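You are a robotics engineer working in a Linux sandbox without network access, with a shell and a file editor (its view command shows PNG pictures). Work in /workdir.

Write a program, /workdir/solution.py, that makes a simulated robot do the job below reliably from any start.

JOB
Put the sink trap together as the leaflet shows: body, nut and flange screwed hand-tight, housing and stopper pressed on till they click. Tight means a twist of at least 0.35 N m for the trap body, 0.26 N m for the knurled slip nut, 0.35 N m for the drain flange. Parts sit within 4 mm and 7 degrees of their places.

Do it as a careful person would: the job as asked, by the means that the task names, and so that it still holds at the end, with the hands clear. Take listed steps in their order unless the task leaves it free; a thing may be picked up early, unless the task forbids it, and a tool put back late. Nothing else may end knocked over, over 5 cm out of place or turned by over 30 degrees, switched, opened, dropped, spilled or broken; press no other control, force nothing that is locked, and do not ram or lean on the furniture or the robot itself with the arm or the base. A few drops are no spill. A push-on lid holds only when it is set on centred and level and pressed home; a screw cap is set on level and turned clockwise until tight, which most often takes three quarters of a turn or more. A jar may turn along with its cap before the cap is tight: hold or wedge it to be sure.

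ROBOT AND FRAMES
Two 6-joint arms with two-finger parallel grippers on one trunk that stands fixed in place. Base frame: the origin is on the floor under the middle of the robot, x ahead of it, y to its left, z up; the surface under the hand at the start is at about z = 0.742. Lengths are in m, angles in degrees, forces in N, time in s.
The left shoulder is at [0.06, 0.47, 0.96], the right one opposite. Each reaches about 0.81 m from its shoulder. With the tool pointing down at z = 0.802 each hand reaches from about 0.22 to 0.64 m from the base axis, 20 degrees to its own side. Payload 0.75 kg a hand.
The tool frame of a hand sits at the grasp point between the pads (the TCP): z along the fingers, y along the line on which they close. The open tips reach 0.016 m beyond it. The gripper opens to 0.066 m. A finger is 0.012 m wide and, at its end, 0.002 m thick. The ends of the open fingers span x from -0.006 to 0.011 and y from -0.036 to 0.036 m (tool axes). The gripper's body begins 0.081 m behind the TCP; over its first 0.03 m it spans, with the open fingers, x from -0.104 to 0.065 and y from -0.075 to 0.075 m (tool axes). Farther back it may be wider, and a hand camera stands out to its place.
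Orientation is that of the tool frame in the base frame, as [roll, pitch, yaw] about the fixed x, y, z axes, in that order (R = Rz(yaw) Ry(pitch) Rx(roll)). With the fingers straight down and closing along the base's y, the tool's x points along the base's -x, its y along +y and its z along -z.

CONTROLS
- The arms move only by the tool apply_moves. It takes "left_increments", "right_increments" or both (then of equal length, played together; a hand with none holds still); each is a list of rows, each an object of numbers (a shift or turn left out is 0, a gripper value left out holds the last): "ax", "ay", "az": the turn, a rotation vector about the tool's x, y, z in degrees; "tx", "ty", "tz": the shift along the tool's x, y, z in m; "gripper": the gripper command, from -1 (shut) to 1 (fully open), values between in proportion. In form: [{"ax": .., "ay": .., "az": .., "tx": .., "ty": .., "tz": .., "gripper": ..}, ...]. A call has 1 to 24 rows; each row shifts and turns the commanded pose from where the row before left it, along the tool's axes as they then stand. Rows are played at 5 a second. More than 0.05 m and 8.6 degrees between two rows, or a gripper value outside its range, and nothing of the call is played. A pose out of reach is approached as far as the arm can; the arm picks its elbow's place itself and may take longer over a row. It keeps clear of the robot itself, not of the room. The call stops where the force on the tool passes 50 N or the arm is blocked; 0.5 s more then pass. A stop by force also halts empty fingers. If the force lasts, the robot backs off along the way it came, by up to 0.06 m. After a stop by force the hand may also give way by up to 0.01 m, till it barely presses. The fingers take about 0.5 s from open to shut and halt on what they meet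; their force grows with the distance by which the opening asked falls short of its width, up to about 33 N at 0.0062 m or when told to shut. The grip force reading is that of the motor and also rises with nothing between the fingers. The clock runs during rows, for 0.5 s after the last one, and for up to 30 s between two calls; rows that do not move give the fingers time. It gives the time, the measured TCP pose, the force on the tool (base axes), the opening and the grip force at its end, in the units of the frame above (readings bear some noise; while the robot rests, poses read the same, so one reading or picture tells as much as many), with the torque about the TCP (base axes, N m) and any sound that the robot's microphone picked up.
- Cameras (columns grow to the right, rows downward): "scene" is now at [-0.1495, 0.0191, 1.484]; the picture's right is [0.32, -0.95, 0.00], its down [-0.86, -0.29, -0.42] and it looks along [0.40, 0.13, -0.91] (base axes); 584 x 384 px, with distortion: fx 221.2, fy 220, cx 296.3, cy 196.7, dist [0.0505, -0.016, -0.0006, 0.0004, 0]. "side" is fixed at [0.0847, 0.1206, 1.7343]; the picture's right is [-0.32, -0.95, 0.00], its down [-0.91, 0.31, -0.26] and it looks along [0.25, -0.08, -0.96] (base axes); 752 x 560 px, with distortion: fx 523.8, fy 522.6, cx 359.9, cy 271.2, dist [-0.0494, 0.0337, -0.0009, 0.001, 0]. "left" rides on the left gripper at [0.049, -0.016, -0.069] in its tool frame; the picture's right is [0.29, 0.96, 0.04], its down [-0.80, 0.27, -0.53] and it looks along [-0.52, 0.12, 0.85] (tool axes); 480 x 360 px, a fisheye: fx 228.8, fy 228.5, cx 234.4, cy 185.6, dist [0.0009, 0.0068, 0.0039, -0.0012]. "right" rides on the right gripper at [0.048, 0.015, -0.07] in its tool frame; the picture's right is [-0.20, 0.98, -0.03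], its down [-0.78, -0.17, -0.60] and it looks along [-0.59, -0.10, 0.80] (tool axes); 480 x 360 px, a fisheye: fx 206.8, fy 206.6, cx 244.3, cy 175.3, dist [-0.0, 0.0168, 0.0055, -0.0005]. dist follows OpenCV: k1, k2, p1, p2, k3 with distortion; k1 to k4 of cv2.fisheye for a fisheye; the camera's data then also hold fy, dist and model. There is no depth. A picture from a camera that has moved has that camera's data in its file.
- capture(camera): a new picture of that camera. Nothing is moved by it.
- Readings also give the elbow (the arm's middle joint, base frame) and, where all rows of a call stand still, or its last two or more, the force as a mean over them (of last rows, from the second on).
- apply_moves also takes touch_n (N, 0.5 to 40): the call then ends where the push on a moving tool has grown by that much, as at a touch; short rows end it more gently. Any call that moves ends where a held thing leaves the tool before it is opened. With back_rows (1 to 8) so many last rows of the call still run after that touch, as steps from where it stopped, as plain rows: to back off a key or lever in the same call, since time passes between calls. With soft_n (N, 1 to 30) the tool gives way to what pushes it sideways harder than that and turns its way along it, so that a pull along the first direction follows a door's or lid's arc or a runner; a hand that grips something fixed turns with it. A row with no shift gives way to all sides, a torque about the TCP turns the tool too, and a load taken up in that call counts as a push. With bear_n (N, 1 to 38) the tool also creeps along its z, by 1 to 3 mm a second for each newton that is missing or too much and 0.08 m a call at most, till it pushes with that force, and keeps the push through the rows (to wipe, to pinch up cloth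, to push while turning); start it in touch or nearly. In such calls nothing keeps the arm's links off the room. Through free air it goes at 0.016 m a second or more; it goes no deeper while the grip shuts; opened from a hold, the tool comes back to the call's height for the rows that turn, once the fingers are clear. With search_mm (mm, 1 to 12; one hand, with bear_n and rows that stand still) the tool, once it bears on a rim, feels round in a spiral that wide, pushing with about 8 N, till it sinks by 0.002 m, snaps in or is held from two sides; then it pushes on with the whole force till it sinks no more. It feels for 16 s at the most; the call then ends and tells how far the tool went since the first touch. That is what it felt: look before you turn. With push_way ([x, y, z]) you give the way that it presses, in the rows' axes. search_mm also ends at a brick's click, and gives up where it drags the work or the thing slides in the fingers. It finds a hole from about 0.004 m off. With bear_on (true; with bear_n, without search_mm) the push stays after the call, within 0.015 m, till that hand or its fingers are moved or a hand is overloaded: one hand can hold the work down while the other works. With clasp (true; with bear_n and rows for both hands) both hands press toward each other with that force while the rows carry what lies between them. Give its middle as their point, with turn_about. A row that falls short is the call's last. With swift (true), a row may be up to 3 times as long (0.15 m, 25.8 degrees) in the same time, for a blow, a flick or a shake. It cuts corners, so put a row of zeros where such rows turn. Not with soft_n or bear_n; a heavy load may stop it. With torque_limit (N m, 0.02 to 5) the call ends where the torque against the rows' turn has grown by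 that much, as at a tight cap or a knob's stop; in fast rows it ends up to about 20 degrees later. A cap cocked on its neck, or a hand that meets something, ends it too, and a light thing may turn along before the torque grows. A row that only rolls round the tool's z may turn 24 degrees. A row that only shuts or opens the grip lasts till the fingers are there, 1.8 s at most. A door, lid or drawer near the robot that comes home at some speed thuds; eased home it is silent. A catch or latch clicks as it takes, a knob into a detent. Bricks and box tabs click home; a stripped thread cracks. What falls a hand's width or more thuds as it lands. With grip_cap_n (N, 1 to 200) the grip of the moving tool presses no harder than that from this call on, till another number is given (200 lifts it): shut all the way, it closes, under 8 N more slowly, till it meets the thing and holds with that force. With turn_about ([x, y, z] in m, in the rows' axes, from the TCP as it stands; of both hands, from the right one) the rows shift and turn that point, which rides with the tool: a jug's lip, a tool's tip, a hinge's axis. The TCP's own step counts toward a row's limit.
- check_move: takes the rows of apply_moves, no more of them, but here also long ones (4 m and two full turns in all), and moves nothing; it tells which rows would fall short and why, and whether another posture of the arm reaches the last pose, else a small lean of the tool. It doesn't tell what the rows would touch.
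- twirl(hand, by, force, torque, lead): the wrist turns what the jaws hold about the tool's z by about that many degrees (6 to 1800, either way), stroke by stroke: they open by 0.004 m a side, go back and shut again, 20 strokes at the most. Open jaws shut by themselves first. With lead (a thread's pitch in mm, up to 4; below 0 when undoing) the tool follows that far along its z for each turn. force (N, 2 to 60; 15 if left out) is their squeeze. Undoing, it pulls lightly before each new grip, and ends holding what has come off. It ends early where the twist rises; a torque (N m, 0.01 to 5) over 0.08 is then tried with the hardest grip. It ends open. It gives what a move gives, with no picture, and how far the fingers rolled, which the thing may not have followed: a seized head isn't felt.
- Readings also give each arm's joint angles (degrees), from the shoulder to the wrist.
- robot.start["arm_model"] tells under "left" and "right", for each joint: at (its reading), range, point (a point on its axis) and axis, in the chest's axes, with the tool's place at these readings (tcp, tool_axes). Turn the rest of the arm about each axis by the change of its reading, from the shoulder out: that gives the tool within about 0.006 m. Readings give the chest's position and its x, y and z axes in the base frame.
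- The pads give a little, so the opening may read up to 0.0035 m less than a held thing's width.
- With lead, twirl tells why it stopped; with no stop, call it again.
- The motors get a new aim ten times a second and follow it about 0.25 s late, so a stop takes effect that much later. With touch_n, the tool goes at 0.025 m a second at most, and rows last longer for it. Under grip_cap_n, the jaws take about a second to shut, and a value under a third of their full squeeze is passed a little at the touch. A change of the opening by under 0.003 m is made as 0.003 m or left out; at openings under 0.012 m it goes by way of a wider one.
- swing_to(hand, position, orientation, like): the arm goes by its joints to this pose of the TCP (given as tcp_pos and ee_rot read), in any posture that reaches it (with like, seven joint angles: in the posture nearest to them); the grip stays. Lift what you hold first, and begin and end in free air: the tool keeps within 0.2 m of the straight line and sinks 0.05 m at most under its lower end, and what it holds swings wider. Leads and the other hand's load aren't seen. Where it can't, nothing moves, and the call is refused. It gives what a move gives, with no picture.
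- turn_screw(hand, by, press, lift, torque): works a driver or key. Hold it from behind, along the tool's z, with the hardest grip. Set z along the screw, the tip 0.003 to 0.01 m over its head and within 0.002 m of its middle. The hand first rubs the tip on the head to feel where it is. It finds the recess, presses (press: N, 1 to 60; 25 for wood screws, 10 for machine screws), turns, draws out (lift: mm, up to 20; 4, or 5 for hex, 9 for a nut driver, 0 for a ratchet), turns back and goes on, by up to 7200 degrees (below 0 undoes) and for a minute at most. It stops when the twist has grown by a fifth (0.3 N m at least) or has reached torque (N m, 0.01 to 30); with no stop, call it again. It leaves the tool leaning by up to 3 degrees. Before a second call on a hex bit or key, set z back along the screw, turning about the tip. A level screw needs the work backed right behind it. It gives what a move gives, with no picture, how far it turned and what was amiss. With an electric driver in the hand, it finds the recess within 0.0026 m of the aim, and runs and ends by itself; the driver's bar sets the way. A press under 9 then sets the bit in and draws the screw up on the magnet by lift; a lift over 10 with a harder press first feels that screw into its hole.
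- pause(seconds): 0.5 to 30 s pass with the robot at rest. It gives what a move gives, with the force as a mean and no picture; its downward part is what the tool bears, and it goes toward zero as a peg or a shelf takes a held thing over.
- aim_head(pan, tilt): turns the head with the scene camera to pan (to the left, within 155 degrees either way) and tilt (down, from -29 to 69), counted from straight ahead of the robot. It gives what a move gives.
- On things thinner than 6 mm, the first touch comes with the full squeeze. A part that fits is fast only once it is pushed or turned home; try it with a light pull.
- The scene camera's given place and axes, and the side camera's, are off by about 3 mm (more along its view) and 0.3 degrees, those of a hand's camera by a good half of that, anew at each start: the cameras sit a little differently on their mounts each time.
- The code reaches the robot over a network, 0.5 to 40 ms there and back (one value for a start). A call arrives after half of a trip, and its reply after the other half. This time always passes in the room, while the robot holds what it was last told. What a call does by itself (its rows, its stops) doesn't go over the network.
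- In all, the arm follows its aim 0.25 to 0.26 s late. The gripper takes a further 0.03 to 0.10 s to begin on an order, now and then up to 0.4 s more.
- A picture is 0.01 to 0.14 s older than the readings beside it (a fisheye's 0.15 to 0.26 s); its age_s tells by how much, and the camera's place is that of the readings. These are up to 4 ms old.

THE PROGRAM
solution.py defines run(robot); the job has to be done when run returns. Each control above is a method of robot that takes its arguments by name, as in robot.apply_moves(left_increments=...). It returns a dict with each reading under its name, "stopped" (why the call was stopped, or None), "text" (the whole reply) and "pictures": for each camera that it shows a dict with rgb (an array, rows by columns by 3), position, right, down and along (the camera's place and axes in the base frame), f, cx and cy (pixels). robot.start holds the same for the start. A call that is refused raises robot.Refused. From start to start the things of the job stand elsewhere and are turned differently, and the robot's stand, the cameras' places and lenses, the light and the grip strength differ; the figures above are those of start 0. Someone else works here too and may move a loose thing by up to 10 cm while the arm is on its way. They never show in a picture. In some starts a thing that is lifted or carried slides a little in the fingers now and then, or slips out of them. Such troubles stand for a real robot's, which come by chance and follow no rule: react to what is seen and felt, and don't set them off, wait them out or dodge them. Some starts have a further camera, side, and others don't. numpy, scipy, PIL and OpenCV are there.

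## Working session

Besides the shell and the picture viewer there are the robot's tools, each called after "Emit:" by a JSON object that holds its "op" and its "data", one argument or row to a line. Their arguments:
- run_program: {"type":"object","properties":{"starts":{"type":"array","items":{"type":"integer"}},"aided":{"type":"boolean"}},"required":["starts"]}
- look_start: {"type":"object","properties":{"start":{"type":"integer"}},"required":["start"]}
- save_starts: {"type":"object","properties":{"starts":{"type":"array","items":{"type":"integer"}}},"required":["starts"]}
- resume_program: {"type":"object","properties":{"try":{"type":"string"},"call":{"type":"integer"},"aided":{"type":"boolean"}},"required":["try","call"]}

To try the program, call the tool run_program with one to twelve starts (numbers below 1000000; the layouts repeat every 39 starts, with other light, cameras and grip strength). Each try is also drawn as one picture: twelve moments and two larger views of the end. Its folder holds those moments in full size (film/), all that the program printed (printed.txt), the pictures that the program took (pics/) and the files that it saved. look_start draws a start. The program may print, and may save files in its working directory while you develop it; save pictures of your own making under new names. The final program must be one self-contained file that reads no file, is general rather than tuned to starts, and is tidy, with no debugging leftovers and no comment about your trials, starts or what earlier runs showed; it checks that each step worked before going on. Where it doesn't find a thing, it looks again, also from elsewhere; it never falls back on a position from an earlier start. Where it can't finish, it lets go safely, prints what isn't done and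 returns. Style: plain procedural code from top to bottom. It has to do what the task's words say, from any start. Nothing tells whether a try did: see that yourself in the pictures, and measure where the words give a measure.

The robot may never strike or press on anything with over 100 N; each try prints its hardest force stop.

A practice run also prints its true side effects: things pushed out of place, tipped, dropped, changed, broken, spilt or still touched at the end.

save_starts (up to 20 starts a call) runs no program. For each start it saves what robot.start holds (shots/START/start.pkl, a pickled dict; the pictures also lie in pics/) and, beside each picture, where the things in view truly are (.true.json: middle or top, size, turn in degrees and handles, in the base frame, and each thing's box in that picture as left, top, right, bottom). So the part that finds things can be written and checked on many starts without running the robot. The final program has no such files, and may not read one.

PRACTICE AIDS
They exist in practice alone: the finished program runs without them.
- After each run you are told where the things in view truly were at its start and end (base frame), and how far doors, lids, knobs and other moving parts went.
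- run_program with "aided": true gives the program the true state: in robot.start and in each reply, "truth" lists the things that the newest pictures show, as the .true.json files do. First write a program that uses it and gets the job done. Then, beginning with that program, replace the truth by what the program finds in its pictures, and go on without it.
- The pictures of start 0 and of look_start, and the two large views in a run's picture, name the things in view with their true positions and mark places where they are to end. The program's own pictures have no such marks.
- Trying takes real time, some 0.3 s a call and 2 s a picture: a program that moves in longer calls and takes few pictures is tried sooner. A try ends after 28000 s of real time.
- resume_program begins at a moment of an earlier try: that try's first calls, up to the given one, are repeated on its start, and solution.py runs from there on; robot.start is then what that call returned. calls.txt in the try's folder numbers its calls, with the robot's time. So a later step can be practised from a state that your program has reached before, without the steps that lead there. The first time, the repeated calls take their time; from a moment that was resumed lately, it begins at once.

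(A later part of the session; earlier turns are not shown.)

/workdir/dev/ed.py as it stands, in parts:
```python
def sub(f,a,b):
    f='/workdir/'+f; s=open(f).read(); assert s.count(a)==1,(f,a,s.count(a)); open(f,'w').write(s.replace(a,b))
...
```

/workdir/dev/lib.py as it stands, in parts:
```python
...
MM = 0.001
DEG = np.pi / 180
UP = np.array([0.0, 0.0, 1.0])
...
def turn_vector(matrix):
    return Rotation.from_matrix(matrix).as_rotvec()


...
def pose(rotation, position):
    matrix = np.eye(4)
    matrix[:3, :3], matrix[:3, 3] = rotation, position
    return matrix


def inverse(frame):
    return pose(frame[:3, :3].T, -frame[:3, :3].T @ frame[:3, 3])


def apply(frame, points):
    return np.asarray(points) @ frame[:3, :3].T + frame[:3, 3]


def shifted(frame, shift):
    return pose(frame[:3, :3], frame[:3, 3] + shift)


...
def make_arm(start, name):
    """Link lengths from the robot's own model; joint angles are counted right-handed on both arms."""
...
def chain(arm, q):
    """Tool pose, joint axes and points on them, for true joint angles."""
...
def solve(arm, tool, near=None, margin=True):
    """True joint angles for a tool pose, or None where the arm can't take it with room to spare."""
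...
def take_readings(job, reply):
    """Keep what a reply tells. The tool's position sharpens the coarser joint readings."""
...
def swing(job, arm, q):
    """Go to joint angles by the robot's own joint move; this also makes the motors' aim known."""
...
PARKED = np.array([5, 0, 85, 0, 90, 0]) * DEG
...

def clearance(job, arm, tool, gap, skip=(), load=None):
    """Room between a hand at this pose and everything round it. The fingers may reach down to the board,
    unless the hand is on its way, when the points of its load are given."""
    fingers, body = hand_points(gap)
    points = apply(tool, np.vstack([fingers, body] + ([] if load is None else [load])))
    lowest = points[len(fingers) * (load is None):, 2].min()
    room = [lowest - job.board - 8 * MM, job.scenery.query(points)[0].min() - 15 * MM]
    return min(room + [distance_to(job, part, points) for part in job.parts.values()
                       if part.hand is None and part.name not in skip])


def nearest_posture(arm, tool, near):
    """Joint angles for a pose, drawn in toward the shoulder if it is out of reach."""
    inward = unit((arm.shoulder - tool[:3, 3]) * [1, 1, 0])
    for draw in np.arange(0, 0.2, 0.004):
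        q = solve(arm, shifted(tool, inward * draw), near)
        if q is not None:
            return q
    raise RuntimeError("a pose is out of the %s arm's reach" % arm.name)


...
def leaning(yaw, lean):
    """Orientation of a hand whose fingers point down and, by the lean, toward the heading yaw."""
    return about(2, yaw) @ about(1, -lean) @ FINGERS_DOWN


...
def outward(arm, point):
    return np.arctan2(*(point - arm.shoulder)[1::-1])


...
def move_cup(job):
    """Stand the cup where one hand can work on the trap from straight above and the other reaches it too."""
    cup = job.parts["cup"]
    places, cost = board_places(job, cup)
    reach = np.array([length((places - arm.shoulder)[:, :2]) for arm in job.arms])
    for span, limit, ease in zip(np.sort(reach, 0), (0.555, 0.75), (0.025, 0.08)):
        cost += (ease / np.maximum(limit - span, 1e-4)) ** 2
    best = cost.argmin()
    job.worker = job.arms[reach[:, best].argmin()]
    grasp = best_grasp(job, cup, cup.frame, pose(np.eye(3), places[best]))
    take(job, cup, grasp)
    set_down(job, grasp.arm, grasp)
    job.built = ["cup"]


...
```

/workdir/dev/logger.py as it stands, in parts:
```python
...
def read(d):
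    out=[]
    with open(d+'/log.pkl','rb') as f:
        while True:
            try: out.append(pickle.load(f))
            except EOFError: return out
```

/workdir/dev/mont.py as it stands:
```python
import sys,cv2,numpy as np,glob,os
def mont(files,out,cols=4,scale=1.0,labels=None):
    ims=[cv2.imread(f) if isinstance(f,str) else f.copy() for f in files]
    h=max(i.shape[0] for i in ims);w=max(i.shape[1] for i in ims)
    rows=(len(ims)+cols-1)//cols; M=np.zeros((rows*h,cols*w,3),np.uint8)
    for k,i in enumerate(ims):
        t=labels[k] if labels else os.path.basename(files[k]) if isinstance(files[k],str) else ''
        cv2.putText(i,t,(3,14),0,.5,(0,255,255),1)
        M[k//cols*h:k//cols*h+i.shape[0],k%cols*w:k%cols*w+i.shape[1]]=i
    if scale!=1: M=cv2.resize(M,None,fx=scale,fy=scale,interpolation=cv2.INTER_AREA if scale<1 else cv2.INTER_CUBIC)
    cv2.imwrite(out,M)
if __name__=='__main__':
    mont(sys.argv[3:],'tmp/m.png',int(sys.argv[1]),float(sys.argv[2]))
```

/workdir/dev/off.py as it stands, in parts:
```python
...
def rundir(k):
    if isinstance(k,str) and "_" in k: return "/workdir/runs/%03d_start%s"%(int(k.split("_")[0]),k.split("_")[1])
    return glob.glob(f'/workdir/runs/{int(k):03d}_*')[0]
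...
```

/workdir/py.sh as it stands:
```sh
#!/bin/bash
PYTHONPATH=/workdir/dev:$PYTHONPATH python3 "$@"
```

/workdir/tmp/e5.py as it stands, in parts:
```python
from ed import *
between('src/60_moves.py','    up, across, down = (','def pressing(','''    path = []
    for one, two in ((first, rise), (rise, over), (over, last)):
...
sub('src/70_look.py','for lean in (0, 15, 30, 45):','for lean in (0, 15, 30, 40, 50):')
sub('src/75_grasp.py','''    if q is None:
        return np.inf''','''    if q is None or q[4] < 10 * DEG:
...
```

```bash
cd /workdir && cat dev/logger.py dev/harness.py dev/res.sh dev/tr.sh build.sh; cat dev/off.py; ls runs/042_start15 | head -30; grep -n "out of reach" -B1 -A1 runs/042_start15/trace.txt | cut -c1-900 | head -20
```

```text
import pickle, time, numpy as np
class Logged:
    """Development proxy: appends every call and reply (without pixels) to log.pkl."""
    def __init__(self, robot):
        self._r=robot; self.start=robot.start; self.Refused=robot.Refused; self.n=0
        self._f=open('log.pkl','wb'); self.truth={}
        self._put('start',{},robot.start)
    def _put(self,name,k,r):
        for t in r.get('truth') or []: self.truth[t['name']]=dict(t,n=self.n)
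        r=dict(r); r['pictures']={c:{a:b for a,b in p.items() if a!='rgb'} for c,p in r.get('pictures',{}).items()}
        pickle.dump((self.n,name,k,r),self._f); self._f.flush()
    def note(self,tag,**k):
        pickle.dump((self.n,'note:'+tag,k,{}),self._f); self._f.flush()
    def __getattr__(self,name):
        def call(**k):
            self.n+=1
            try: r=getattr(self._r,name)(**k)
            except self.Refused as e:
                self._put(name,k,{'refused':str(e)}); raise
            self._put(name,k,r); return r
        return call
def read(d):
    out=[]
    with open(d+'/log.pkl','rb') as f:
        while True:
            try: out.append(pickle.load(f))
            except EOFError: return out
LONG={'cup':'trap cup','strainer':'hair strainer','gasket':'black gasket','body':'trap body','pipe':'inlet pipe','washer':'blue slip washer','nut':'knurled slip nut','housing':'brass drain housing','seal':'red basin seal','flange':'drain flange','stopper':'pop-up stopper'}
SCALES=[.93,.948,1.056,.948,.927,.962,.945,.929,1.079,1.023,1.041,.931,.931,1.021,.948,1.072,1.079,1.021,.946,.999,1.033,.967,1.04,1.019,1.072,.931]
def true_part(truth,name,s):
    t=truth[LONG[name]]; c=np.array(t['centre'],float); y=(t['yaw']+90)*DEG
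    if name=='body': c=c-10.2*MM*s*heading(y)
    c[2]-=SHAPES[name][-1][3]*MM*s/2
    return make_part(name,pose(about(2,y),c))
def tilt_of(F): return angle_between(F[:3,2],UP)/DEG
np.set_printoptions(precision=2,suppress=True,linewidth=220,sign=' ',floatmode='fixed')
import pickle,copy,time
def checkpoint(job):
    r=job.robot; sh=getattr(job,'shots',None); job.robot=None; job.shots=None
    pickle.dump(job,open('state_%d.pkl'%r.n,'wb')); job.robot=r; job.shots=sh; print('checkpoint',r.n)
def restore(robot,run,n):
    job=pickle.load(open('/workdir/runs/%s/state_%d.pkl'%(run,n),'rb')); job.robot=Logged(robot); job.robot.n=n; job.heard=''
    for p in job.parts.values(): p.shape=np.array(SHAPES[p.name])*MM
    return job
def near_views(shots,p,n=8):
    c=p.frame[:3,3]+UP*p.shape[-1,3]
    v=[s for s in shots if sample(clear_view(s),project(s,c[None]))[0]>0]
    return sorted(v,key=lambda s:length(camera_pose(s)[:3,3]-c))[:n]
def parts_from_truth(job,shots,truth):
    job.scale=truth['inlet pipe']['size'][2]/.075
    off=np.zeros(3)
    for it in range(3):
        job.parts={}; d=[]
        for n in SHAPES:
            p=true_part(truth,n,job.scale); c=p.frame[:3,3].copy(); p.frame[:3,3]+=off
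            fit_parts(job,near_views(shots,p),[p],doubt=(5,3,2)[it]*MM,tilt=(8 if truth[LONG[n]].get('tilt',0)>3 else .1)*DEG,size=.01 if it==1 and n in('seal','gasket') else 1e-5); job.parts[n]=p; d.append(p.frame[:3,3]-c)
        off=np.median(d,0)
    job.off=off; job.board=job.parts['seal'].frame[2,3]-7.5*MM
def setup(robot):
    robot=Logged(robot); s=robot.start
    job=Record(robot=robot,heard='',arms=[make_arm(s,h) for h in('left','right')]); take_readings(job,s)
    for a in job.arms: swing(job,a,PARKED)
    shots=[x for a in job.arms for x in survey(job,a)]
    cal=calibrate(job,shots); parts_from_truth(job,shots,robot.truth); map_surroundings(job,cal.points); job.built=[]; print('scale',job.scale,'off',job.off/MM)
    checkpoint(job); return job
def state(job,arm,tag=''):
    T=tool_pose(arm); r=job.reply
    snd=[l for l in r['text'].split('\n') if 'ound' in l or 'click' in l or 'hear' in l]
    print(job.robot.n,tag,'tip',(apply(T,TIP)-[0,0,job.board])/MM,'gap %.1f gf %.1f'%(arm.gap/MM,r[arm.name+'_gripper_force']),'F',arm.force,'M',arm.moment,'dq',(arm.aim-arm.read)/DEG,r['stopped'] or '',*snd)
VERBOSE=[True]
def trace(job,arm,tag,*v):
    r=job.reply; snd=[l for l in r['text'].split('\n') if 'ound' in l or 'click' in l or 'hear' in l]
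    if tag=='down': tag='  down want %.1f miss %s push %.1f'%(v[0]/MM,v[1]/MM,v[2])
    elif tag=='shut': tag='shut w %.1f'%(v[0]/MM)
    else: tag=tag+' '+' '.join(str(np.round(x,2)) for x in v)
    print(job.robot.n,tag,'| z %.1f'%((apply(tool_pose(arm),TIP)[2]-job.board)/MM/job.scale),'gap %.1f'%(arm.gap/MM),'F',arm.force,'Mz %.2f'%arm.moment[2],r['stopped'] or '',*snd,file=LOG(),flush=True)
_log=[]
def LOG():
    if not _log: _log.append(open('trace.txt','w'))
    return _log[0]
def say(*a): print(*a,file=LOG(),flush=True)
def trace_fit(job,shots,parts,b,sc):
    a=place_of(parts[0],shots[0])
    say(job.robot.n,'fit',parts[0].name,'x%d'%len(parts),'held' if parts[0].hand else '','score %.2f'%sc,'moved',(a[:3,3]-b[:3,3])/MM,'tilt',a[:2,2]/DEG,'z %.1f'%((a[2,3]-job.board)/MM/job.scale),truth_note(job,parts[0],a))
    job.robot.note('look',errors=[x.errors for x in job.arms],scale=job.scale,fit=[p.name for p in parts],parts={p.name:(p.frame,p.hand and p.hand.name) for p in job.parts.values()},label=parts[0].name+' %.2f'%sc,count=len(shots))
def tell(job,*names):
    T=job.robot.truth; c=true_part(T,'cup',job.scale).frame[:3,3]
    for n in names:
        if LONG[n] in T: t=T[LONG[n]]; say('  true',n,(true_part(T,n,job.scale).frame[:3,3]-(c if n!='cup' else 0))/MM/(job.scale if n!='cup' else 1),'yaw',t['yaw'],'tilt',t.get('tilt'),'@',t['n'])
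def truth_note(job,p,a):
    t=job.robot.truth.get(LONG[p.name])
    if not t or t['n']<job.robot.n-1 or not hasattr(job,'off'): return ''
    c=true_part(job.robot.truth,p.name,job.scale).frame[:3,3]+UP*p.shape[-1,3]*job.scale/2
    return '| err %s ttilt %s yaw %s'%((apply(place_of(p),UP*p.shape[-1,3]*job.scale/2)-c-job.off)/MM,t.get('tilt'),t['yaw'])
def trace_found(job,t):
    say('  found',t.name,'%.2f'%t.merit,t.frame[:3,3]/MM-[0,0,job.board/MM],'tilt %.0f'%tilt_of(t.frame))
def trace_trouble(job,e):
    import traceback
    print('   at call',job.robot.n); say(job.robot.n,'TROUBLE',e,[f.name for f in traceback.extract_tb(e.__traceback__)][1:])
    if job.robot.truth and hasattr(job,'scale'): job.robot.capture(camera='scene'); tell(job,*SHAPES)
def trace_done(job,part):
    print(part.name,'done at %.0f s'%job.reply['t'],end=' ')
    if job.robot.truth: tell(job,*job.built[-2:])
    checkpoint(job)
_run,_find=run,find_everything
def find_everything(job):
    _find(job); T=job.robot.truth
    if T:
        d=np.array([middle_of(job,p)-(T[LONG[n]]['centre'] if n!='body' else middle_of(job,true_part(T,n,job.scale))) for n,p in job.parts.items()]); job.off=np.median(d,0)
        print('off',job.off/MM,'worst %.1f'%(length(d-job.off).max()/MM),end=' ')
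    print('scale %.3f'%job.scale,end=' '); checkpoint(job)
def run(robot): _run(Logged(robot))
#!/bin/bash
# res.sh RUN_startK N first [last] : build a program that resumes at checkpoint N with the parts first..last
cd /workdir
cat > tmp/tr.py <<EOT
def run(robot):
    job=restore(robot,'$1',$2); names=list(SHAPES)
    build_all(job,names[names.index('$3'):names.index('${4:-stopper}')+1])
RETRIES=${5:-0}
EOT
./build.sh tmp/tr.py
#!/bin/bash
# tr.sh RUN [first last]: short trace
awk -v a=${2:-0} -v b=${3:-99999} '{if ($1+0>0) n=$1} n>=a && n<=b' /workdir/runs/$1/trace.txt | grep -v ' down \|found\| fit \| turn \| bear \|reached\| shut ' | sed 's/ | z .* F / F/' | cut -c1-150
#!/bin/bash
# build.sh            -> final solution.py ; build.sh test.py -> solution.py with logger and a test's run()
cd /workdir
cat src/*.py > dev/lib.py; (echo "from lib import *"; cat dev/harness.py) > dev/harn.py
if [ -z "$1" ]; then cp dev/lib.py solution.py; else cat dev/lib.py dev/logger.py dev/harness.py "$@" > solution.py; fi
python3 -m py_compile solution.py
"""Offline helpers: load a run's log and pictures as the program had them."""
import sys,glob,pickle,json,time
sys.path.insert(0,'/workdir/dev')
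from harn import *
from logger import read
from mont import mont
np.set_printoptions(precision=2,suppress=True,linewidth=220,sign=' ',floatmode='fixed')
def rundir(k):
    if isinstance(k,str) and "_" in k: return "/workdir/runs/%03d_start%s"%(int(k.split("_")[0]),k.split("_")[1])
    return glob.glob(f'/workdir/runs/{int(k):03d}_*')[0]
def load(k,job=None,limit=10**9):
    d=rundir(k); L=read(d); s=L[0][3]
    files=sorted((f for f in glob.glob(d+'/pics/*.png') if '/000_' not in f),key=lambda f:int(f.split('/')[-1].split('_')[0]))
    ncap=sum(x[1]=='capture' for x in L); files=files[len(files)-ncap:]
    if job is None: job=Record(arms=[make_arm(s,h) for h in('left','right')],truth={})
    shots=[];i=0; job.notes=[]; job.heard=''
    for n,name,kw,r in L:
        if name.startswith('note:'): job.notes.append((n,name[5:],kw,len(shots)))
        for t in r.get('truth') or []: job.truth.setdefault(t['name'],t)
        if 'left_tcp_pos' in r: take_readings(job,r)
        if name=='capture':
            c=kw['camera']; f=files[i]; i+=1; assert f.endswith(c+'.png')
            if c not in('left','right'): continue
            if len(shots)>=limit: break
            r['pictures'][c]['rgb']=cv2.imread(f)[...,::-1]
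            job.robot=Record(capture=lambda camera:r)
            sh=snap(job,job.arms[c=='right']); sh.n=n; sh.file=f; sh.truth={t['name']:t for t in r.get('truth') or []}; shots.append(sh)
    return job,shots
def crop(shot,c,half=.04,px=400,up=UP):
    """Pinhole view centred on point c; returns the picture and a projector."""
    C=camera_pose(shot); e=C[:3,3]; z=unit(c-e); x=unit(np.cross(z,up)); y=np.cross(z,x); d=length(c-e)
    g=(np.arange(px)-(px-1)/2)*2*half/px; a,b=np.meshgrid(g,g)
    uv=project(shot,c+a[...,None]*x+b[...,None]*y).astype('f4')
    im=cv2.remap(np.ascontiguousarray(shot.rgb[...,::-1]),uv,None,cv2.INTER_CUBIC)
    def pr(P):
        v=P-e; return np.stack([v@x,v@y],-1)/(v@z)[...,None]*d*px/2/half+(px-1)/2
    return im,pr
def loadcal(k):
    job,shots=load(k,limit=28); e,reads,r=pickle.load(open(f'/workdir/tmp/cal_{k}.pkl','rb'))
    for a,x in zip(job.arms,e): a.errors=x
    for s,x in zip(shots,reads): s.reads[s.arm.name]=x
    job.cal=r; job.scale=SCALES[int(k.split('_')[1])]
    return job,shots
def overlay(job,shot,parts,half=.04,px=300,others=(),c=None):
    F=place_of(parts[0],shot); c=apply(F,UP*parts[0].shape[-1,3]*job.scale*.6) if c is None else c
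    im,pr=crop(shot,c,half,px,up=np.array([.01,0,1]))
    for p in parts:
        e=edges_near(job,shot,p,[*parts,*others]); w,_=likeness(e,.6)
        for u,k in zip(pr(e.points),w): cv2.circle(im,np.round(u*16).astype(int).tolist(),14,(0,255,0) if k>.3 else (255,0,255),-1,cv2.LINE_AA,4)
    return im
def views(shots,p,n=8):
    c=p.frame[:3,3]+UP*p.shape[-1,3]
    v=[s for s in shots if sample(clear_view(s),project(s,c[None]))[0]>0]
    return sorted(v,key=lambda s:length(camera_pose(s)[:3,3]-c))[:n]
calls.txt
film
film.png
log.pkl
pics
printed.txt
solution.py
state_128.pkl
state_179.pkl
state_271.pkl
state_88.pkl
trace.txt
389-490   down want 2.0 miss [-0.04  0.09  8.36] push 3.7 | z 63.8 gap 57.6 F [-1.90  3.80  1.50] Mz -0.05 
390:490 TROUBLE the right arm was stopped: out of reach ['add_part', 'screw', 'tighten_in_air', 'hold', 'straight', 'follow', 'drive', 'play']
391-  true cup [ 338.00   29.00  753.04] yaw 69.0 tilt 0 @ 491
--
439-586   down want 2.0 miss [-0.27  1.27  8.28] push 2.1 | z 65.1 gap 57.3 F [-1.40  3.40  0.60] Mz -0.02 
440:586 TROUBLE the right arm was stopped: out of reach ['add_part', 'screw', 'tighten_in_air', 'hold', 'straight', 'follow', 'drive', 'play']
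441-  true cup [ 338.00   30.00  753.04] yaw 69.0 tilt 1 @ 587
--
495-683   down want 2.0 miss [ 0.08  0.16  8.19] push 3.7 | z 63.4 gap 57.3 F [-1.20  4.60  3.90] Mz -0.01 
496:683 TROUBLE the right arm was stopped: out of reach ['add_part', 'screw', 'tighten_in_air', 'hold', 'straight', 'follow', 'drive', 'play']
497-  true cup [ 339.00   30.00  753.04] yaw 69.0 tilt 0 @ 684
--
546-780   down want 2.0 miss [ 0.06  0.55  8.10] push 2.7 | z 63.4 gap 57.6 F [ 0.60  0.70  3.70] Mz -0.03 
547:780 TROUBLE the right arm was stopped: out of reach ['add_part', 'screw', 'tighten_in_air', 'hold', 'straight', 'follow', 'drive', 'play']
548-  true cup [ 339.00   30.00  753.04] yaw 69.0 tilt 0 @ 781
```

```bash
cd /workdir && cat > tmp/q1.py <<'EOF'
from off import *
for k in ('42_15','42_8','42_5'):
    L=read(rundir(k))
    for i,(n,name,kw,r) in enumerate(L):
        if 'out of reach' in r.get('text',''):
            print(k,n,name,len(list(kw.values())[0]))
            print('\n'.join(l[:400] for l in r['text'].split('\n') if 'reach' in l or 'robot' in l))
            print('  L',r['left_tcp_pos'],r['left_joint angles'],'R',r['right_tcp_pos'],r['right_joint angles'])
            break
print(L[0][3].keys())
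print(L[0][3]['arm_model'].keys(), L[0][3]['arm_model']['left'].keys())
EOF
./py.sh tmp/q1.py
```

```text
42_15 479 apply_moves 12
right hand out of reach, approached as far as the arm can: row 10 (row 10: the arm would meet the robot's body; short by 0.008 m and 0.0 degrees)
  L [0.3394, 0.0406, 0.9027] [55.3, 38.4, 0.0, 62.6, 4.2, 83.5, 21.0] R [0.2984, -0.0674, 0.8521] [60.1, 40.4, 0.0, 134.2, 1.7, -84.8, 1.8]
42_8 548 apply_moves 12
right hand out of reach, approached as far as the arm can: row 6 (row 6: the arm would meet the robot's body; short by 0.006 m and 0.0 degrees)
  L [0.3385, 0.0217, 0.887] [58.2, 37.6, 0.0, 66.9, -0.2, 73.5, 32.2] R [0.2906, -0.0817, 0.8496] [59.5, 40.2, 0.0, 137.4, 0.4, -87.1, -1.8]
42_5 990 apply_moves 22
left hand out of reach, approached as far as the arm can: row 21 (row 21: the arm would meet the robot's body; short by 0.004 m and 0.0 degrees)
  L [0.2912, 0.0077, 0.8109] [62.6, 49.6, 0.0, 120.8, -2.1, -79.8, 3.8] R [0.3615, -0.1094, 0.9015] [48.9, 27.4, 0.0, 81.7, 2.9, 72.2, -129.9]
dict_keys(['stopped', 'text', 't', 'left_tcp_pos', 'left_ee_rot', 'left_wrist_force', 'left_moment', 'left_finger_gap', 'left_gripper_force', 'left_joint angles', 'left_elbow', 'right_tcp_pos', 'right_ee_rot', 'right_wrist_force', 'right_moment', 'right_finger_gap', 'right_gripper_force', 'right_joint angles', 'right_elbow', 'chest position', 'chest axes', 'head pan, tilt', 'truth', 'pictures', 'arm_model'])
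dict_keys(['left', 'right']) dict_keys(['at', 'range', 'point', 'axis', 'slides', 'tcp', 'tool_axes'])
```

```bash
cd /workdir && cat > tmp/t1.py <<'EOF'
def run(robot):
    job=Record(robot=robot,heard='',arms=[make_arm(robot.start,h) for h in('left','right')]); take_readings(job,robot.start)
    L,R=job.arms
    print('hand',R.hand,'upper',R.upper,'fore',R.fore)
    for a in job.arms: swing(job,a,PARKED)
    def level(p,lean=90): 
        p=np.array(p,float); return pose(leaning(outward(R,p),lean*DEG),p)
    swing(job,R,solve(R,level([.36,0.0,.95])))
    def check(T):
        step=inverse(chain(R,R.aim)[0])@T; spin=turn_vector(step[:3,:3])/DEG
        r=robot.check_move(right_increments=[dict(zip(("tx","ty","tz","ax","ay","az"),np.r_[step[:3,3],spin].tolist()))])
        return r['text']
    print(check(level([.27,-.1,.8])))
    print(check(level([.36,0.02,.95])))
    for y in (0.04,-0.04,-0.12):
        print('y',y)
        for z in (.92,.89,.87,.85,.83,.81,.79):
            s=''
            for x in (.24,.26,.27,.28,.29,.30,.31,.32,.34):
                t=check(level([x,y,z])); s+=' B' if 'body' in t else ' x' if 'short' in t and 'row 1' in t else ' .'
            print('  z %.2f'%z,s)
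EOF
./build.sh tmp/t1.py
```

```text
(no output)
```

Emit:
{"op": "run_program", "data": {
  "starts": [15],
  "aided": true
}}

```text
start 15: the program ran to its end; ended at 9 s after 194 calls; force stops 0; side effects: none; picture: runs/043_start15/film.png
truly, at the start (base frame, m): trap cup middle [0.439, 0.06, 0.781], turned 40.0 degrees; hair strainer middle [0.5, 0.092, 0.783], turned -117.0 degrees; black gasket middle [0.374, 0.274, 0.762], turned -86.0 degrees; inlet pipe middle [0.311, 0.137, 0.793], turned -28.0 degrees; blue slip washer middle [0.37, 0.196, 0.764], turned 98.0 degrees; red basin seal middle [0.367, 0.112, 0.764], turned 88.0 degrees; trap body middle [0.527, -0.007, 0.783], turned -160.0 degrees; knurled slip nut middle [0.556, -0.195, 0.763], turned -154.0 degrees; brass drain housing middle [0.37, -0.099, 0.774], turned 128.0 degrees; drain flange middle [0.344, -0.192, 0.764], turned -88.0 degrees; pop-up stopper middle [0.254, -0.226, 0.766], turned -92.0 degrees; plumbing board middle [0.428, -0.009, 0.754], turned -92.0 degrees
truly, at the end (base frame, m): trap cup middle [0.439, 0.06, 0.781], turned 40.0 degrees; hair strainer middle [0.5, 0.092, 0.783], turned -117.0 degrees; black gasket middle [0.374, 0.274, 0.762], turned -86.0 degrees; inlet pipe middle [0.311, 0.137, 0.793], turned -28.0 degrees; blue slip washer middle [0.37, 0.196, 0.764], turned 98.0 degrees; red basin seal middle [0.367, 0.112, 0.764], turned 88.0 degrees; trap body middle [0.527, -0.007, 0.783], turned -160.0 degrees; knurled slip nut middle [0.556, -0.195, 0.763], turned -154.0 degrees; brass drain housing middle [0.37, -0.099, 0.774], turned 128.0 degrees; drain flange middle [0.344, -0.192, 0.764], turned -88.0 degrees; pop-up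 stopper middle [0.254, -0.226, 0.766], turned -92.0 degrees; plumbing board middle [0.428, -0.009, 0.754], turned -92.0 degrees; sink trap leaflet middle [0.761, 0.058, 0.88], turned -98.0 degrees
hand 0.19972503598697888 upper 0.30589169652018994 fore 0.2999374768180862
right hand would fall short: row 1 (row 1: the arm would meet the robot's body; short by 0.071 m and 1.0 degrees; no clear posture reaches the last pose from here; it does with the tool turned by [-18.0, 10.0, 21.0] degrees about the base axes)
every row is in reach
y 0.04
  z 0.92  . . . . . . . . .
  z 0.89  . . . . . . . . .
  z 0.87  . . . . . . . . .
  z 0.85  B B B B . . . . .
  z 0.83  B B B B . . . . .
  z 0.81  B B B B . . . . .
  z 0.79  B B B B B B B . .
y -0.04
  z 0.92  . . . . . . . . .
  z 0.89  . . . . . . . . .
  z 0.87  . . . . . . . . .
  z 0.85  B B B B B . . . .
  z 0.83  B B B B B B . . .
  z 0.81  B B B B B B . . .
  z 0.79  B B B B B B B . .
y -0.12
  z 0.92  . . . . . . . . .
  z 0.89  . . . . . . . . .
  z 0.87  . . . . . . . . .
  z 0.85  B B B B B . . . .
  z 0.83  B B B B B B B B .
  z 0.81  B B B B B B B B .
  z 0.79  B B B B B B B B .
```

```bash
cd /workdir && cat dev/ed.py && cat > tmp/e.py <<'EOF'
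from ed import *
sub('60_moves','''def clearance(job, arm, tool, gap, skip=(), load=None):''','''def over_base(arm, tool):
    """How much higher the wrist is than the robot allows it to be near its own base."""
    x, _, z = apply(tool, -arm.hand * UP)
    return z - np.interp(x, (0.205, 0.235), (0.868, 0.76))


def clearance(job, arm, tool, gap, skip=(), load=None):''')
sub('60_moves','''job.scenery.query(points)[0].min() - 15 * MM]''','''job.scenery.query(points)[0].min() - 15 * MM, over_base(arm, tool) + 12 * MM]''')
sub('60_moves','''    """Joint angles for a pose, drawn in toward the shoulder if it is out of reach."""
''','''    """Joint angles for a pose, raised over the base and drawn in toward the shoulder as far as needed."""
    tool = shifted(tool, max(-over_base(arm, tool), 0) * UP)
''')
sub('75_grasp','''    best = cost.argmin()
    job.worker''','''    best = np.argmin(cost + np.maximum(0.36 - places[:, 0], 0) / 0.02)
    job.worker''')
EOF
./py.sh tmp/e.py && ./build.sh tmp/t0.py && (nohup sh -c 'while true; do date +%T; free -m | sed -n 2p; uptime; sleep 120; done' > tmp/mem.log 2>&1 &)
```

```text
def sub(f,a,b):
    f='/workdir/'+f; s=open(f).read(); assert s.count(a)==1,(f,a,s.count(a)); open(f,'w').write(s.replace(a,b))
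def between(f,a,z,b):
    f='/workdir/'+f; s=open(f).read(); i=s.index(a); j=s.index(z,i) if z else len(s); open(f,'w').write(s[:i]+b+s[j:])
Traceback (most recent call last):
  File "/workdir/tmp/e.py", line 2, in <module>
    sub('60_moves','''def clearance(job, arm, tool, gap, skip=(), load=None):''','''def over_base(arm, tool):
    ~~~^^^^^^^^^^^^^^^^^^^^^^^^^^^^^^^^^^^^^^^^^^^^^^^^^^^^^^^^^^^^^^^^^^^^^^^^^^^^^^^^^^^^^^^^^^^^^^^^^^^^^^
        """How much higher the wrist is than the robot allows it to be near its own base."""
        ^^^^^^^^^^^^^^^^^^^^^^^^^^^^^^^^^^^^^^^^^^^^^^^^^^^^^^^^^^^^^^^^^^^^^^^^^^^^^^^^^^^^
    ...<3 lines>...
    
    
    def clearance(job, arm, tool, gap, skip=(), load=None):''')
    ^^^^^^^^^^^^^^^^^^^^^^^^^^^^^^^^^^^^^^^^^^^^^^^^^^^^^^^^^^^
  File "/workdir/dev/ed.py", line 2, in sub
    f='/workdir/'+f; s=open(f).read(); assert s.count(a)==1,(f,a,s.count(a)); open(f,'w').write(s.replace(a,b))
                       ~~~~^^^
FileNotFoundError: [Errno 2] No such file or directory: '/workdir/60_moves'
```

Emit:
{"op": "run_program", "data": {
  "starts": [15,8,1,2,4,6,7,9],
  "aided": true
}}

```text
start 15: the program ran to its end; ended at 1940 s after 1636 calls; force stops 0; side effects: none; picture: runs/044_start15/film.png
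truly, at the start (base frame, m): trap cup middle [0.439, 0.06, 0.781], turned 40.0 degrees; hair strainer middle [0.5, 0.092, 0.783], turned -117.0 degrees; black gasket middle [0.374, 0.274, 0.762], turned -86.0 degrees; inlet pipe middle [0.311, 0.137, 0.793], turned -28.0 degrees; blue slip washer middle [0.37, 0.196, 0.764], turned 98.0 degrees; red basin seal middle [0.367, 0.112, 0.764], turned 88.0 degrees; trap body middle [0.527, -0.007, 0.783], turned -160.0 degrees; knurled slip nut middle [0.556, -0.195, 0.763], turned -154.0 degrees; brass drain housing middle [0.37, -0.099, 0.774], turned 128.0 degrees; drain flange middle [0.344, -0.192, 0.764], turned -88.0 degrees; pop-up stopper middle [0.254, -0.226, 0.766], turned -92.0 degrees; plumbing board middle [0.428, -0.009, 0.754], turned -92.0 degrees
truly, at the end (base frame, m): trap cup middle [0.341, 0.028, 0.781], turned -70.0 degrees; hair strainer middle [0.342, 0.029, 0.791], turned -132.0 degrees; black gasket middle [0.34, 0.028, 0.797], turned -120.0 degrees; inlet pipe middle [0.34, 0.028, 0.865], turned -28.0 degrees; blue slip washer middle [0.341, 0.028, 0.862], turned 108.0 degrees; red basin seal middle [0.34, 0.028, 0.929], turned 110.0 degrees; trap body middle [0.336, 0.038, 0.829], turned 27.0 degrees; knurled slip nut middle [0.341, 0.028, 0.86], turned 59.0 degrees; brass drain housing middle [0.34, 0.028, 0.911], turned 94.0 degrees; drain flange middle [0.34, 0.028, 0.929], turned -34.0 degrees; pop-up stopper middle [0.254, -0.226, 0.766], turned -92.0 degrees; coral towel middle [0.594, -0.551, 0.769], its own corners [[0.558, -0.436, 0.753], [0.515, -0.543, 0.754], [0.491, -0.661, 0.755], [0.589, -0.457, 0.79]], 29% lying open
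off [ 5.80 -3.06  0.71] worst 3.3 scale 1.072 checkpoint 88
cup done at 156 s checkpoint 129
strainer done at 203 s checkpoint 180
gasket done at 302 s checkpoint 276
body done at 612 s checkpoint 536
pipe done at 669 s checkpoint 589
washer done at 753 s checkpoint 672
nut done at 1109 s checkpoint 981
housing done at 1220 s checkpoint 1076
seal done at 1296 s checkpoint 1143
flange done at 1658 s checkpoint 1465
stopper: the right arm was stopped: out of reach
   at call 1474
stopper: the right arm was stopped: out of reach
   at call 1525
stopper: the right arm was stopped: out of reach
   at call 1576
stopper: the right arm was stopped: out of reach
   at call 1627
Not done: stopper.

start 8: the program ran to its end; ended at 948 s after 560 calls; force stops 0; side effects: none; picture: runs/044_start8/film.png
truly, at the start (base frame, m): trap cup middle [0.364, 0.025, 0.766], turned -126.0 degrees; hair strainer middle [0.499, -0.007, 0.768], turned -85.0 degrees; black gasket middle [0.386, 0.293, 0.747], turned 72.0 degrees; inlet pipe middle [0.448, 0.115, 0.779], turned 81.0 degrees; blue slip washer middle [0.379, 0.207, 0.749], turned 104.0 degrees; red basin seal middle [0.378, 0.122, 0.75], turned 87.0 degrees; trap body middle [0.54, -0.11, 0.768], turned -159.0 degrees; knurled slip nut middle [0.3, -0.148, 0.748], turned 178.0 degrees; brass drain housing middle [0.548, -0.266, 0.759], turned 67.0 degrees; drain flange middle [0.377, -0.077, 0.75], turned 38.0 degrees; pop-up stopper middle [0.292, -0.247, 0.753], turned 22.0 degrees; plumbing board middle [0.44, -0.001, 0.739], turned -93.0 degrees
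truly, at the end (base frame, m): trap cup middle [0.364, 0.033, 0.766], turned -125.0 degrees; hair strainer middle [0.365, 0.033, 0.777], turned -97.0 degrees; black gasket middle [0.363, 0.033, 0.783], turned 69.0 degrees; inlet pipe middle [0.448, 0.115, 0.779], turned 81.0 degrees; blue slip washer middle [0.379, 0.207, 0.749], turned 104.0 degrees; red basin seal middle [0.378, 0.122, 0.75], turned 87.0 degrees; trap body middle [0.371, 0.024, 0.823], turned -140.0 degrees; knurled slip nut middle [0.3, -0.148, 0.748], turned 178.0 degrees; brass drain housing middle [0.549, -0.266, 0.759], turned 67.0 degrees; drain flange middle [0.378, -0.077, 0.75], turned 38.0 degrees; pop-up stopper middle [0.292, -0.247, 0.753], turned 22.0 degrees; coral towel middle [0.6, -0.545, 0.754], its own corners [[0.566, -0.43, 0.738], [0.522, -0.535, 0.739], [0.495, -0.653, 0.74], [0.596, -0.451, 0.775]], 29% lying open
off [-5.13  3.43  0.91] worst 5.8 scale 1.085 checkpoint 88
cup done at 153 s checkpoint 131
strainer done at 201 s checkpoint 183
gasket done at 293 s checkpoint 274
body: the right arm was stopped: stopped in row 7 (right hand): the held thing left the tool; the commanded pose is now the measured one
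   at call 303
body: no picture shows the body or the trap
   at call 387
body: no picture shows the body or the trap
   at call 469
body: no picture shows the body or the trap
   at call 551
Not done: body, pipe, washer, nut, housing, seal, flange, stopper.

start 1: the program ran to its end; ended at 1941 s after 1623 calls; force stops 0; side effects: none; picture: runs/044_start1/film.png
truly, at the start (base frame, m): trap cup middle [0.413, -0.04, 0.769], turned 99.0 degrees; hair strainer middle [0.474, 0.259, 0.771], turned -78.0 degrees; black gasket middle [0.392, 0.308, 0.753], turned -85.0 degrees; inlet pipe middle [0.456, 0.088, 0.78], turned -97.0 degrees; blue slip washer middle [0.395, 0.222, 0.755], turned 83.0 degrees; red basin seal middle [0.394, 0.13, 0.755], turned 81.0 degrees; trap body middle [0.53, -0.158, 0.771], turned 175.0 degrees; knurled slip nut middle [0.412, -0.152, 0.753], turned 96.0 degrees; brass drain housing middle [0.351, -0.307, 0.763], turned -160.0 degrees; drain flange middle [0.577, -0.009, 0.755], turned -96.0 degrees; pop-up stopper middle [0.564, -0.265, 0.757], turned 59.0 degrees; plumbing board middle [0.459, 0.007, 0.746], turned -90.0 degrees
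truly, at the end (base frame, m): trap cup middle [0.385, -0.059, 0.769], turned 97.0 degrees; hair strainer middle [0.385, -0.06, 0.779], turned -2.0 degrees; black gasket middle [0.385, -0.06, 0.784], turned 98.0 degrees; inlet pipe middle [0.385, -0.06, 0.844], turned -119.0 degrees; blue slip washer middle [0.385, -0.06, 0.841], turned -120.0 degrees; red basin seal middle [0.386, -0.06, 0.901], turned -45.0 degrees; trap body middle [0.384, -0.05, 0.812], turned 7.0 degrees; knurled slip nut middle [0.385, -0.059, 0.84], turned -179.0 degrees; brass drain housing middle [0.385, -0.06, 0.885], turned -136.0 degrees; drain flange middle [0.385, -0.06, 0.901], turned 90.0 degrees; pop-up stopper middle [0.385, -0.06, 0.908], turned 89.0 degrees; coral towel middle [0.645, -0.528, 0.761], its own corners [[0.605, -0.415, 0.745], [0.566, -0.523, 0.746], [0.546, -0.642, 0.747], [0.637, -0.434, 0.782]], 29% lying open
off [-3.70  0.14 -0.76] worst 3.4 scale 0.954 checkpoint 88
cup: the cup doesn't show where it was
   at call 92
cup done at 247 s checkpoint 179
strainer done at 318 s checkpoint 241
gasket done at 489 s checkpoint 388
body done at 788 s checkpoint 642
pipe done at 852 s checkpoint 697
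washer done at 953 s checkpoint 774
nut done at 1292 s checkpoint 1070
housing done at 1378 s checkpoint 1146
seal done at 1479 s checkpoint 1219
flange done at 1842 s checkpoint 1539
stopper done at 1925 s checkpoint 1615
The trap is put together.

start 2: the program ran to its end; ended at 1870 s after 1564 calls; force stops 0; side effects: none; picture: runs/044_start2/film.png
truly, at the start (base frame, m): trap cup middle [0.419, -0.024, 0.779], turned -100.0 degrees; hair strainer middle [0.484, -0.032, 0.781], turned 93.0 degrees; black gasket middle [0.4, 0.291, 0.76], turned -69.0 degrees; inlet pipe middle [0.552, 0.211, 0.791], turned -22.0 degrees; blue slip washer middle [0.393, 0.201, 0.762], turned 109.0 degrees; red basin seal middle [0.385, 0.122, 0.762], turned -94.0 degrees; trap body middle [0.345, -0.085, 0.781], turned -104.0 degrees; knurled slip nut middle [0.561, 0.022, 0.761], turned 38.0 degrees; brass drain housing middle [0.553, -0.133, 0.772], turned 160.0 degrees; drain flange middle [0.487, -0.179, 0.762], turned -21.0 degrees; pop-up stopper middle [0.271, -0.243, 0.76], turned -157.0 degrees; plumbing board middle [0.442, -0.003, 0.752], turned -94.0 degrees; sink trap leaflet middle [0.754, -0.028, 0.878], turned -91.0 degrees
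truly, at the end (base frame, m): trap cup middle [0.415, -0.091, 0.779], turned 162.0 degrees; hair strainer middle [0.417, -0.092, 0.789], turned 30.0 degrees; black gasket middle [0.416, -0.091, 0.795], turned 47.0 degrees; inlet pipe middle [0.415, -0.092, 0.862], turned -168.0 degrees; red basin seal middle [0.415, -0.092, 0.925], turned -95.0 degrees; trap body middle [0.425, -0.096, 0.826], turned -115.0 degrees; knurled slip nut middle [0.415, -0.091, 0.857], turned -5.0 degrees; brass drain housing middle [0.415, -0.092, 0.907], turned 139.0 degrees; drain flange middle [0.415, -0.092, 0.925], turned -61.0 degrees; pop-up stopper middle [0.415, -0.092, 0.934], turned -21.0 degrees; coral towel middle [0.594, -0.549, 0.767], its own corners [[0.561, -0.434, 0.752], [0.516, -0.539, 0.752], [0.488, -0.656, 0.753], [0.592, -0.455, 0.788]], 29% lying open
off [ 3.51 -1.05 -0.23] worst 3.0 scale 1.057 checkpoint 88
cup done at 155 s checkpoint 129
strainer done at 204 s checkpoint 182
gasket: the left arm was stopped: stopped in row 6 (left hand): the held thing left the tool; the commanded pose is now the measured one
   at call 198
gasket: the fingers didn't shut on the gasket
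   at call 263
gasket done at 523 s checkpoint 399
body done at 814 s checkpoint 645
pipe done at 885 s checkpoint 707
washer done at 986 s checkpoint 786
nut done at 1326 s checkpoint 1080
housing done at 1406 s checkpoint 1159
seal done at 1484 s checkpoint 1230
flange done at 1763 s checkpoint 1480
stopper done at 1855 s checkpoint 1556
The trap is put together.

start 4: the program ran to its end; ended at 2504 s after 2086 calls; force stops 0; side effects: none; picture: runs/044_start4/film.png
truly, at the start (base frame, m): trap cup middle [0.493, 0.056, 0.764], turned -67.0 degrees; hair strainer middle [0.443, 0.203, 0.766], turned -42.0 degrees; black gasket middle [0.35, 0.351, 0.75], turned 95.0 degrees; inlet pipe middle [0.418, 0.16, 0.775], turned 152.0 degrees; blue slip washer middle [0.36, 0.272, 0.751], turned -87.0 degrees; red basin seal middle [0.37, 0.187, 0.751], turned 111.0 degrees; trap body middle [0.595, 0.065, 0.766], turned -165.0 degrees; knurled slip nut middle [0.327, 0.041, 0.749], turned -107.0 degrees; brass drain housing middle [0.426, -0.012, 0.758], turned -40.0 degrees; drain flange middle [0.321, -0.075, 0.75], turned -47.0 degrees; pop-up stopper middle [0.459, -0.225, 0.753], turned 34.0 degrees; plumbing board middle [0.449, 0.083, 0.741], turned -83.0 degrees
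truly, at the end (base frame, m): trap cup middle [0.402, -0.097, 0.764], turned -160.0 degrees; hair strainer middle [0.401, -0.097, 0.773], turned -32.0 degrees; black gasket middle [0.402, -0.096, 0.779], turned -129.0 degrees; inlet pipe middle [0.402, -0.097, 0.837], turned -140.0 degrees; blue slip washer middle [0.402, -0.097, 0.835], turned 7.0 degrees; red basin seal middle [0.402, -0.097, 0.892], turned -45.0 degrees; trap body middle [0.408, -0.104, 0.806], turned -139.0 degrees; knurled slip nut middle [0.402, -0.097, 0.833], turned -42.0 degrees; brass drain housing middle [0.402, -0.097, 0.877], turned 15.0 degrees; drain flange middle [0.402, -0.097, 0.892], turned 157.0 degrees; pop-up stopper middle [0.402, -0.097, 0.9], turned 5.0 degrees; coral towel middle [0.697, -0.427, 0.756], its own corners [[0.644, -0.32, 0.74], [0.617, -0.431, 0.741], [0.611, -0.552, 0.742], [0.677, -0.335, 0.777]], 29% lying open
off [ 3.10  2.63  0.24] worst 3.8 scale 0.926 checkpoint 88
cup done at 159 s checkpoint 132
strainer done at 215 s checkpoint 185
gasket: the fingers didn't shut on the gasket
   at call 199
gasket: the gasket isn't felt in its seat
   at call 620
gasket done at 935 s checkpoint 796
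body done at 1255 s checkpoint 1061
pipe done at 1350 s checkpoint 1146
washer: the fingers didn't shut on the washer
   at call 1162
washer done at 1564 s checkpoint 1298
nut done at 1904 s checkpoint 1597
housing done at 2010 s checkpoint 1682
seal done at 2110 s checkpoint 1752
flange done at 2408 s checkpoint 2005
stopper done at 2488 s checkpoint 2078
The trap is put together.

start 6: the program ran to its end; ended at 1640 s after 1266 calls; force stops 0; side effects: none; picture: runs/044_start6/film.png
truly, at the start (base frame, m): trap cup middle [0.478, 0.03, 0.78], turned 74.0 degrees; hair strainer middle [0.361, 0.116, 0.782], turned 56.0 degrees; black gasket middle [0.42, 0.276, 0.764], turned -110.0 degrees; inlet pipe middle [0.383, -0.044, 0.791], turned -99.0 degrees; blue slip washer middle [0.42, 0.196, 0.766], turned 104.0 degrees; red basin seal middle [0.429, 0.114, 0.766], turned 109.0 degrees; trap body middle [0.604, -0.106, 0.782], turned -165.0 degrees; knurled slip nut middle [0.626, 0.071, 0.764], turned -98.0 degrees; brass drain housing middle [0.368, 0.034, 0.774], turned 138.0 degrees; drain flange middle [0.367, -0.168, 0.765], turned -171.0 degrees; pop-up stopper middle [0.416, -0.381, 0.762], turned 32.0 degrees; plumbing board middle [0.492, 0.001, 0.756], turned -89.0 degrees
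truly, at the end (base frame, m): trap cup middle [0.431, -0.126, 0.78], turned 164.0 degrees; hair strainer middle [0.43, -0.124, 0.789], turned 98.0 degrees; black gasket middle [0.43, -0.125, 0.794], turned 124.0 degrees; inlet pipe middle [0.431, -0.125, 0.854], turned 22.0 degrees; blue slip washer middle [0.431, -0.126, 0.852], turned 45.0 degrees; red basin seal middle [0.429, 0.114, 0.766], turned 109.0 degrees; trap body middle [0.437, -0.118, 0.822], turned -40.0 degrees; knurled slip nut middle [0.431, -0.126, 0.85], turned 86.0 degrees; brass drain housing middle [0.368, 0.035, 0.774], turned 138.0 degrees; drain flange middle [0.368, -0.168, 0.765], turned -171.0 degrees; pop-up stopper middle [0.416, -0.381, 0.762], turned 32.0 degrees; coral towel middle [0.675, -0.528, 0.771], its own corners [[0.633, -0.416, 0.755], [0.595, -0.524, 0.756], [0.577, -0.644, 0.757], [0.665, -0.435, 0.792]], 29% lying open
off [-1.32  6.81 -3.19] worst 8.8 scale 0.950 checkpoint 88
cup done at 163 s checkpoint 136
strainer done at 213 s checkpoint 183
gasket done at 317 s checkpoint 266
body: the body doesn't show where it was
   at call 270
body done at 705 s checkpoint 561
pipe done at 759 s checkpoint 613
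washer done at 878 s checkpoint 709
nut: the cup doesn't show where it was
   at call 965
nut: the cup doesn't show where it was
   at call 1063
nut: the cup doesn't show where it was
   at call 1158
nut: the cup doesn't show where it was
   at call 1254
Not done: nut, housing, seal, flange, stopper.

start 7: the program ran to its end; ended at 1936 s after 1808 calls; force stops 0; side effects: none; picture: runs/044_start7/film.png
truly, at the start (base frame, m): trap cup middle [0.53, 0.109, 0.762], turned 174.0 degrees; hair strainer middle [0.481, 0.206, 0.764], turned 156.0 degrees; black gasket middle [0.351, 0.33, 0.747], turned -109.0 degrees; inlet pipe middle [0.361, 0.079, 0.773], turned 41.0 degrees; blue slip washer middle [0.353, 0.243, 0.748], turned 96.0 degrees; red basin seal middle [0.359, 0.154, 0.749], turned -76.0 degrees; trap body middle [0.535, -0.027, 0.764], turned -83.0 degrees; knurled slip nut middle [0.297, -0.176, 0.745], turned -27.0 degrees; brass drain housing middle [0.409, -0.267, 0.756], turned -72.0 degrees; drain flange middle [0.396, -0.088, 0.747], turned 105.0 degrees; pop-up stopper middle [0.54, -0.143, 0.75], turned -65.0 degrees; plumbing board middle [0.433, 0.04, 0.739], turned -87.0 degrees
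truly, at the end (base frame, m): trap cup middle [0.465, 0.088, 0.762], turned 98.0 degrees; hair strainer middle [0.465, 0.09, 0.771], turned 138.0 degrees; black gasket middle [0.481, 0.147, 0.739], turned 36.0 degrees; inlet pipe middle [0.363, 0.077, 0.773], turned 41.0 degrees; blue slip washer middle [0.355, 0.241, 0.748], turned 96.0 degrees; red basin seal middle [0.361, 0.152, 0.749], turned -76.0 degrees; trap body middle [0.537, -0.029, 0.764], turned -83.0 degrees; knurled slip nut middle [0.298, -0.178, 0.744], turned -28.0 degrees; brass drain housing middle [0.41, -0.269, 0.756], turned -72.0 degrees; drain flange middle [0.398, -0.09, 0.747], turned 105.0 degrees; pop-up stopper middle [0.542, -0.145, 0.75], turned -65.0 degrees; coral towel middle [0.648, -0.485, 0.753], its own corners [[0.602, -0.374, 0.738], [0.568, -0.484, 0.738], [0.554, -0.604, 0.739], [0.634, -0.392, 0.774]], 29% lying open
off [ 1.86  0.35  3.00] worst 2.3 scale 0.932 checkpoint 88
cup done at 156 s checkpoint 130
strainer done at 207 s checkpoint 180
gasket: the gasket isn't felt in its seat
   at call 552
gasket: the gasket isn't felt in its seat
   at call 977
gasket: the gasket isn't felt in its seat
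   at call 1403
gasket: the gasket isn't felt in its seat
   at call 1799
Not done: gasket, body, pipe, washer, nut, housing, seal, flange, stopper.

start 9: the program ran to its end; ended at 725 s after 469 calls; force stops 0; side effects: none; picture: runs/044_start9/film.png
truly, at the start (base frame, m): trap cup middle [0.458, -0.023, 0.768], turned 16.0 degrees; hair strainer middle [0.44, 0.189, 0.77], turned -45.0 degrees; black gasket middle [0.384, 0.301, 0.751], turned -93.0 degrees; inlet pipe middle [0.44, 0.081, 0.78], turned -139.0 degrees; blue slip washer middle [0.38, 0.212, 0.752], turned 78.0 degrees; red basin seal middle [0.378, 0.134, 0.753], turned -93.0 degrees; trap body middle [0.537, 0.034, 0.77], turned 153.0 degrees; knurled slip nut middle [0.298, -0.08, 0.751], turned 124.0 degrees; brass drain housing middle [0.563, -0.235, 0.762], turned 77.0 degrees; drain flange middle [0.359, -0.185, 0.752], turned -81.0 degrees; pop-up stopper middle [0.273, -0.206, 0.75], turned 30.0 degrees; plumbing board middle [0.438, 0.016, 0.743], turned -93.0 degrees
truly, at the end (base frame, m): trap cup middle [0.419, -0.057, 0.768], turned 1.0 degrees; hair strainer middle [0.419, -0.059, 0.779], turned 54.0 degrees; black gasket middle [0.419, -0.058, 0.784], turned 107.0 degrees; inlet pipe middle [0.44, 0.081, 0.78], turned -139.0 degrees; blue slip washer middle [0.38, 0.212, 0.752], turned 78.0 degrees; red basin seal middle [0.378, 0.134, 0.753], turned -93.0 degrees; trap body middle [0.361, -0.087, 0.767], turned 89.0 degrees; knurled slip nut middle [0.298, -0.08, 0.751], turned 124.0 degrees; brass drain housing middle [0.563, -0.235, 0.762], turned 77.0 degrees; drain flange middle [0.359, -0.185, 0.752], turned -81.0 degrees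; pop-up stopper middle [0.273, -0.206, 0.75], turned 30.0 degrees; coral towel middle [0.608, -0.514, 0.757], its own corners [[0.571, -0.4, 0.742], [0.529, -0.507, 0.742], [0.505, -0.625, 0.743], [0.602, -0.42, 0.778]], 29% lying open
off [ 4.06  0.46  4.98] worst 3.5 scale 1.027 checkpoint 88
cup done at 152 s checkpoint 128
strainer done at 216 s checkpoint 182
gasket done at 321 s checkpoint 261
body: the body doesn't show where it was
   at call 328
body: the trap doesn't stand upright
   at call 373
body: the trap doesn't stand upright
   at call 417
body: the trap doesn't stand upright
   at call 461
Not done: body, pipe, washer, nut, housing, seal, flange, stopper.
```

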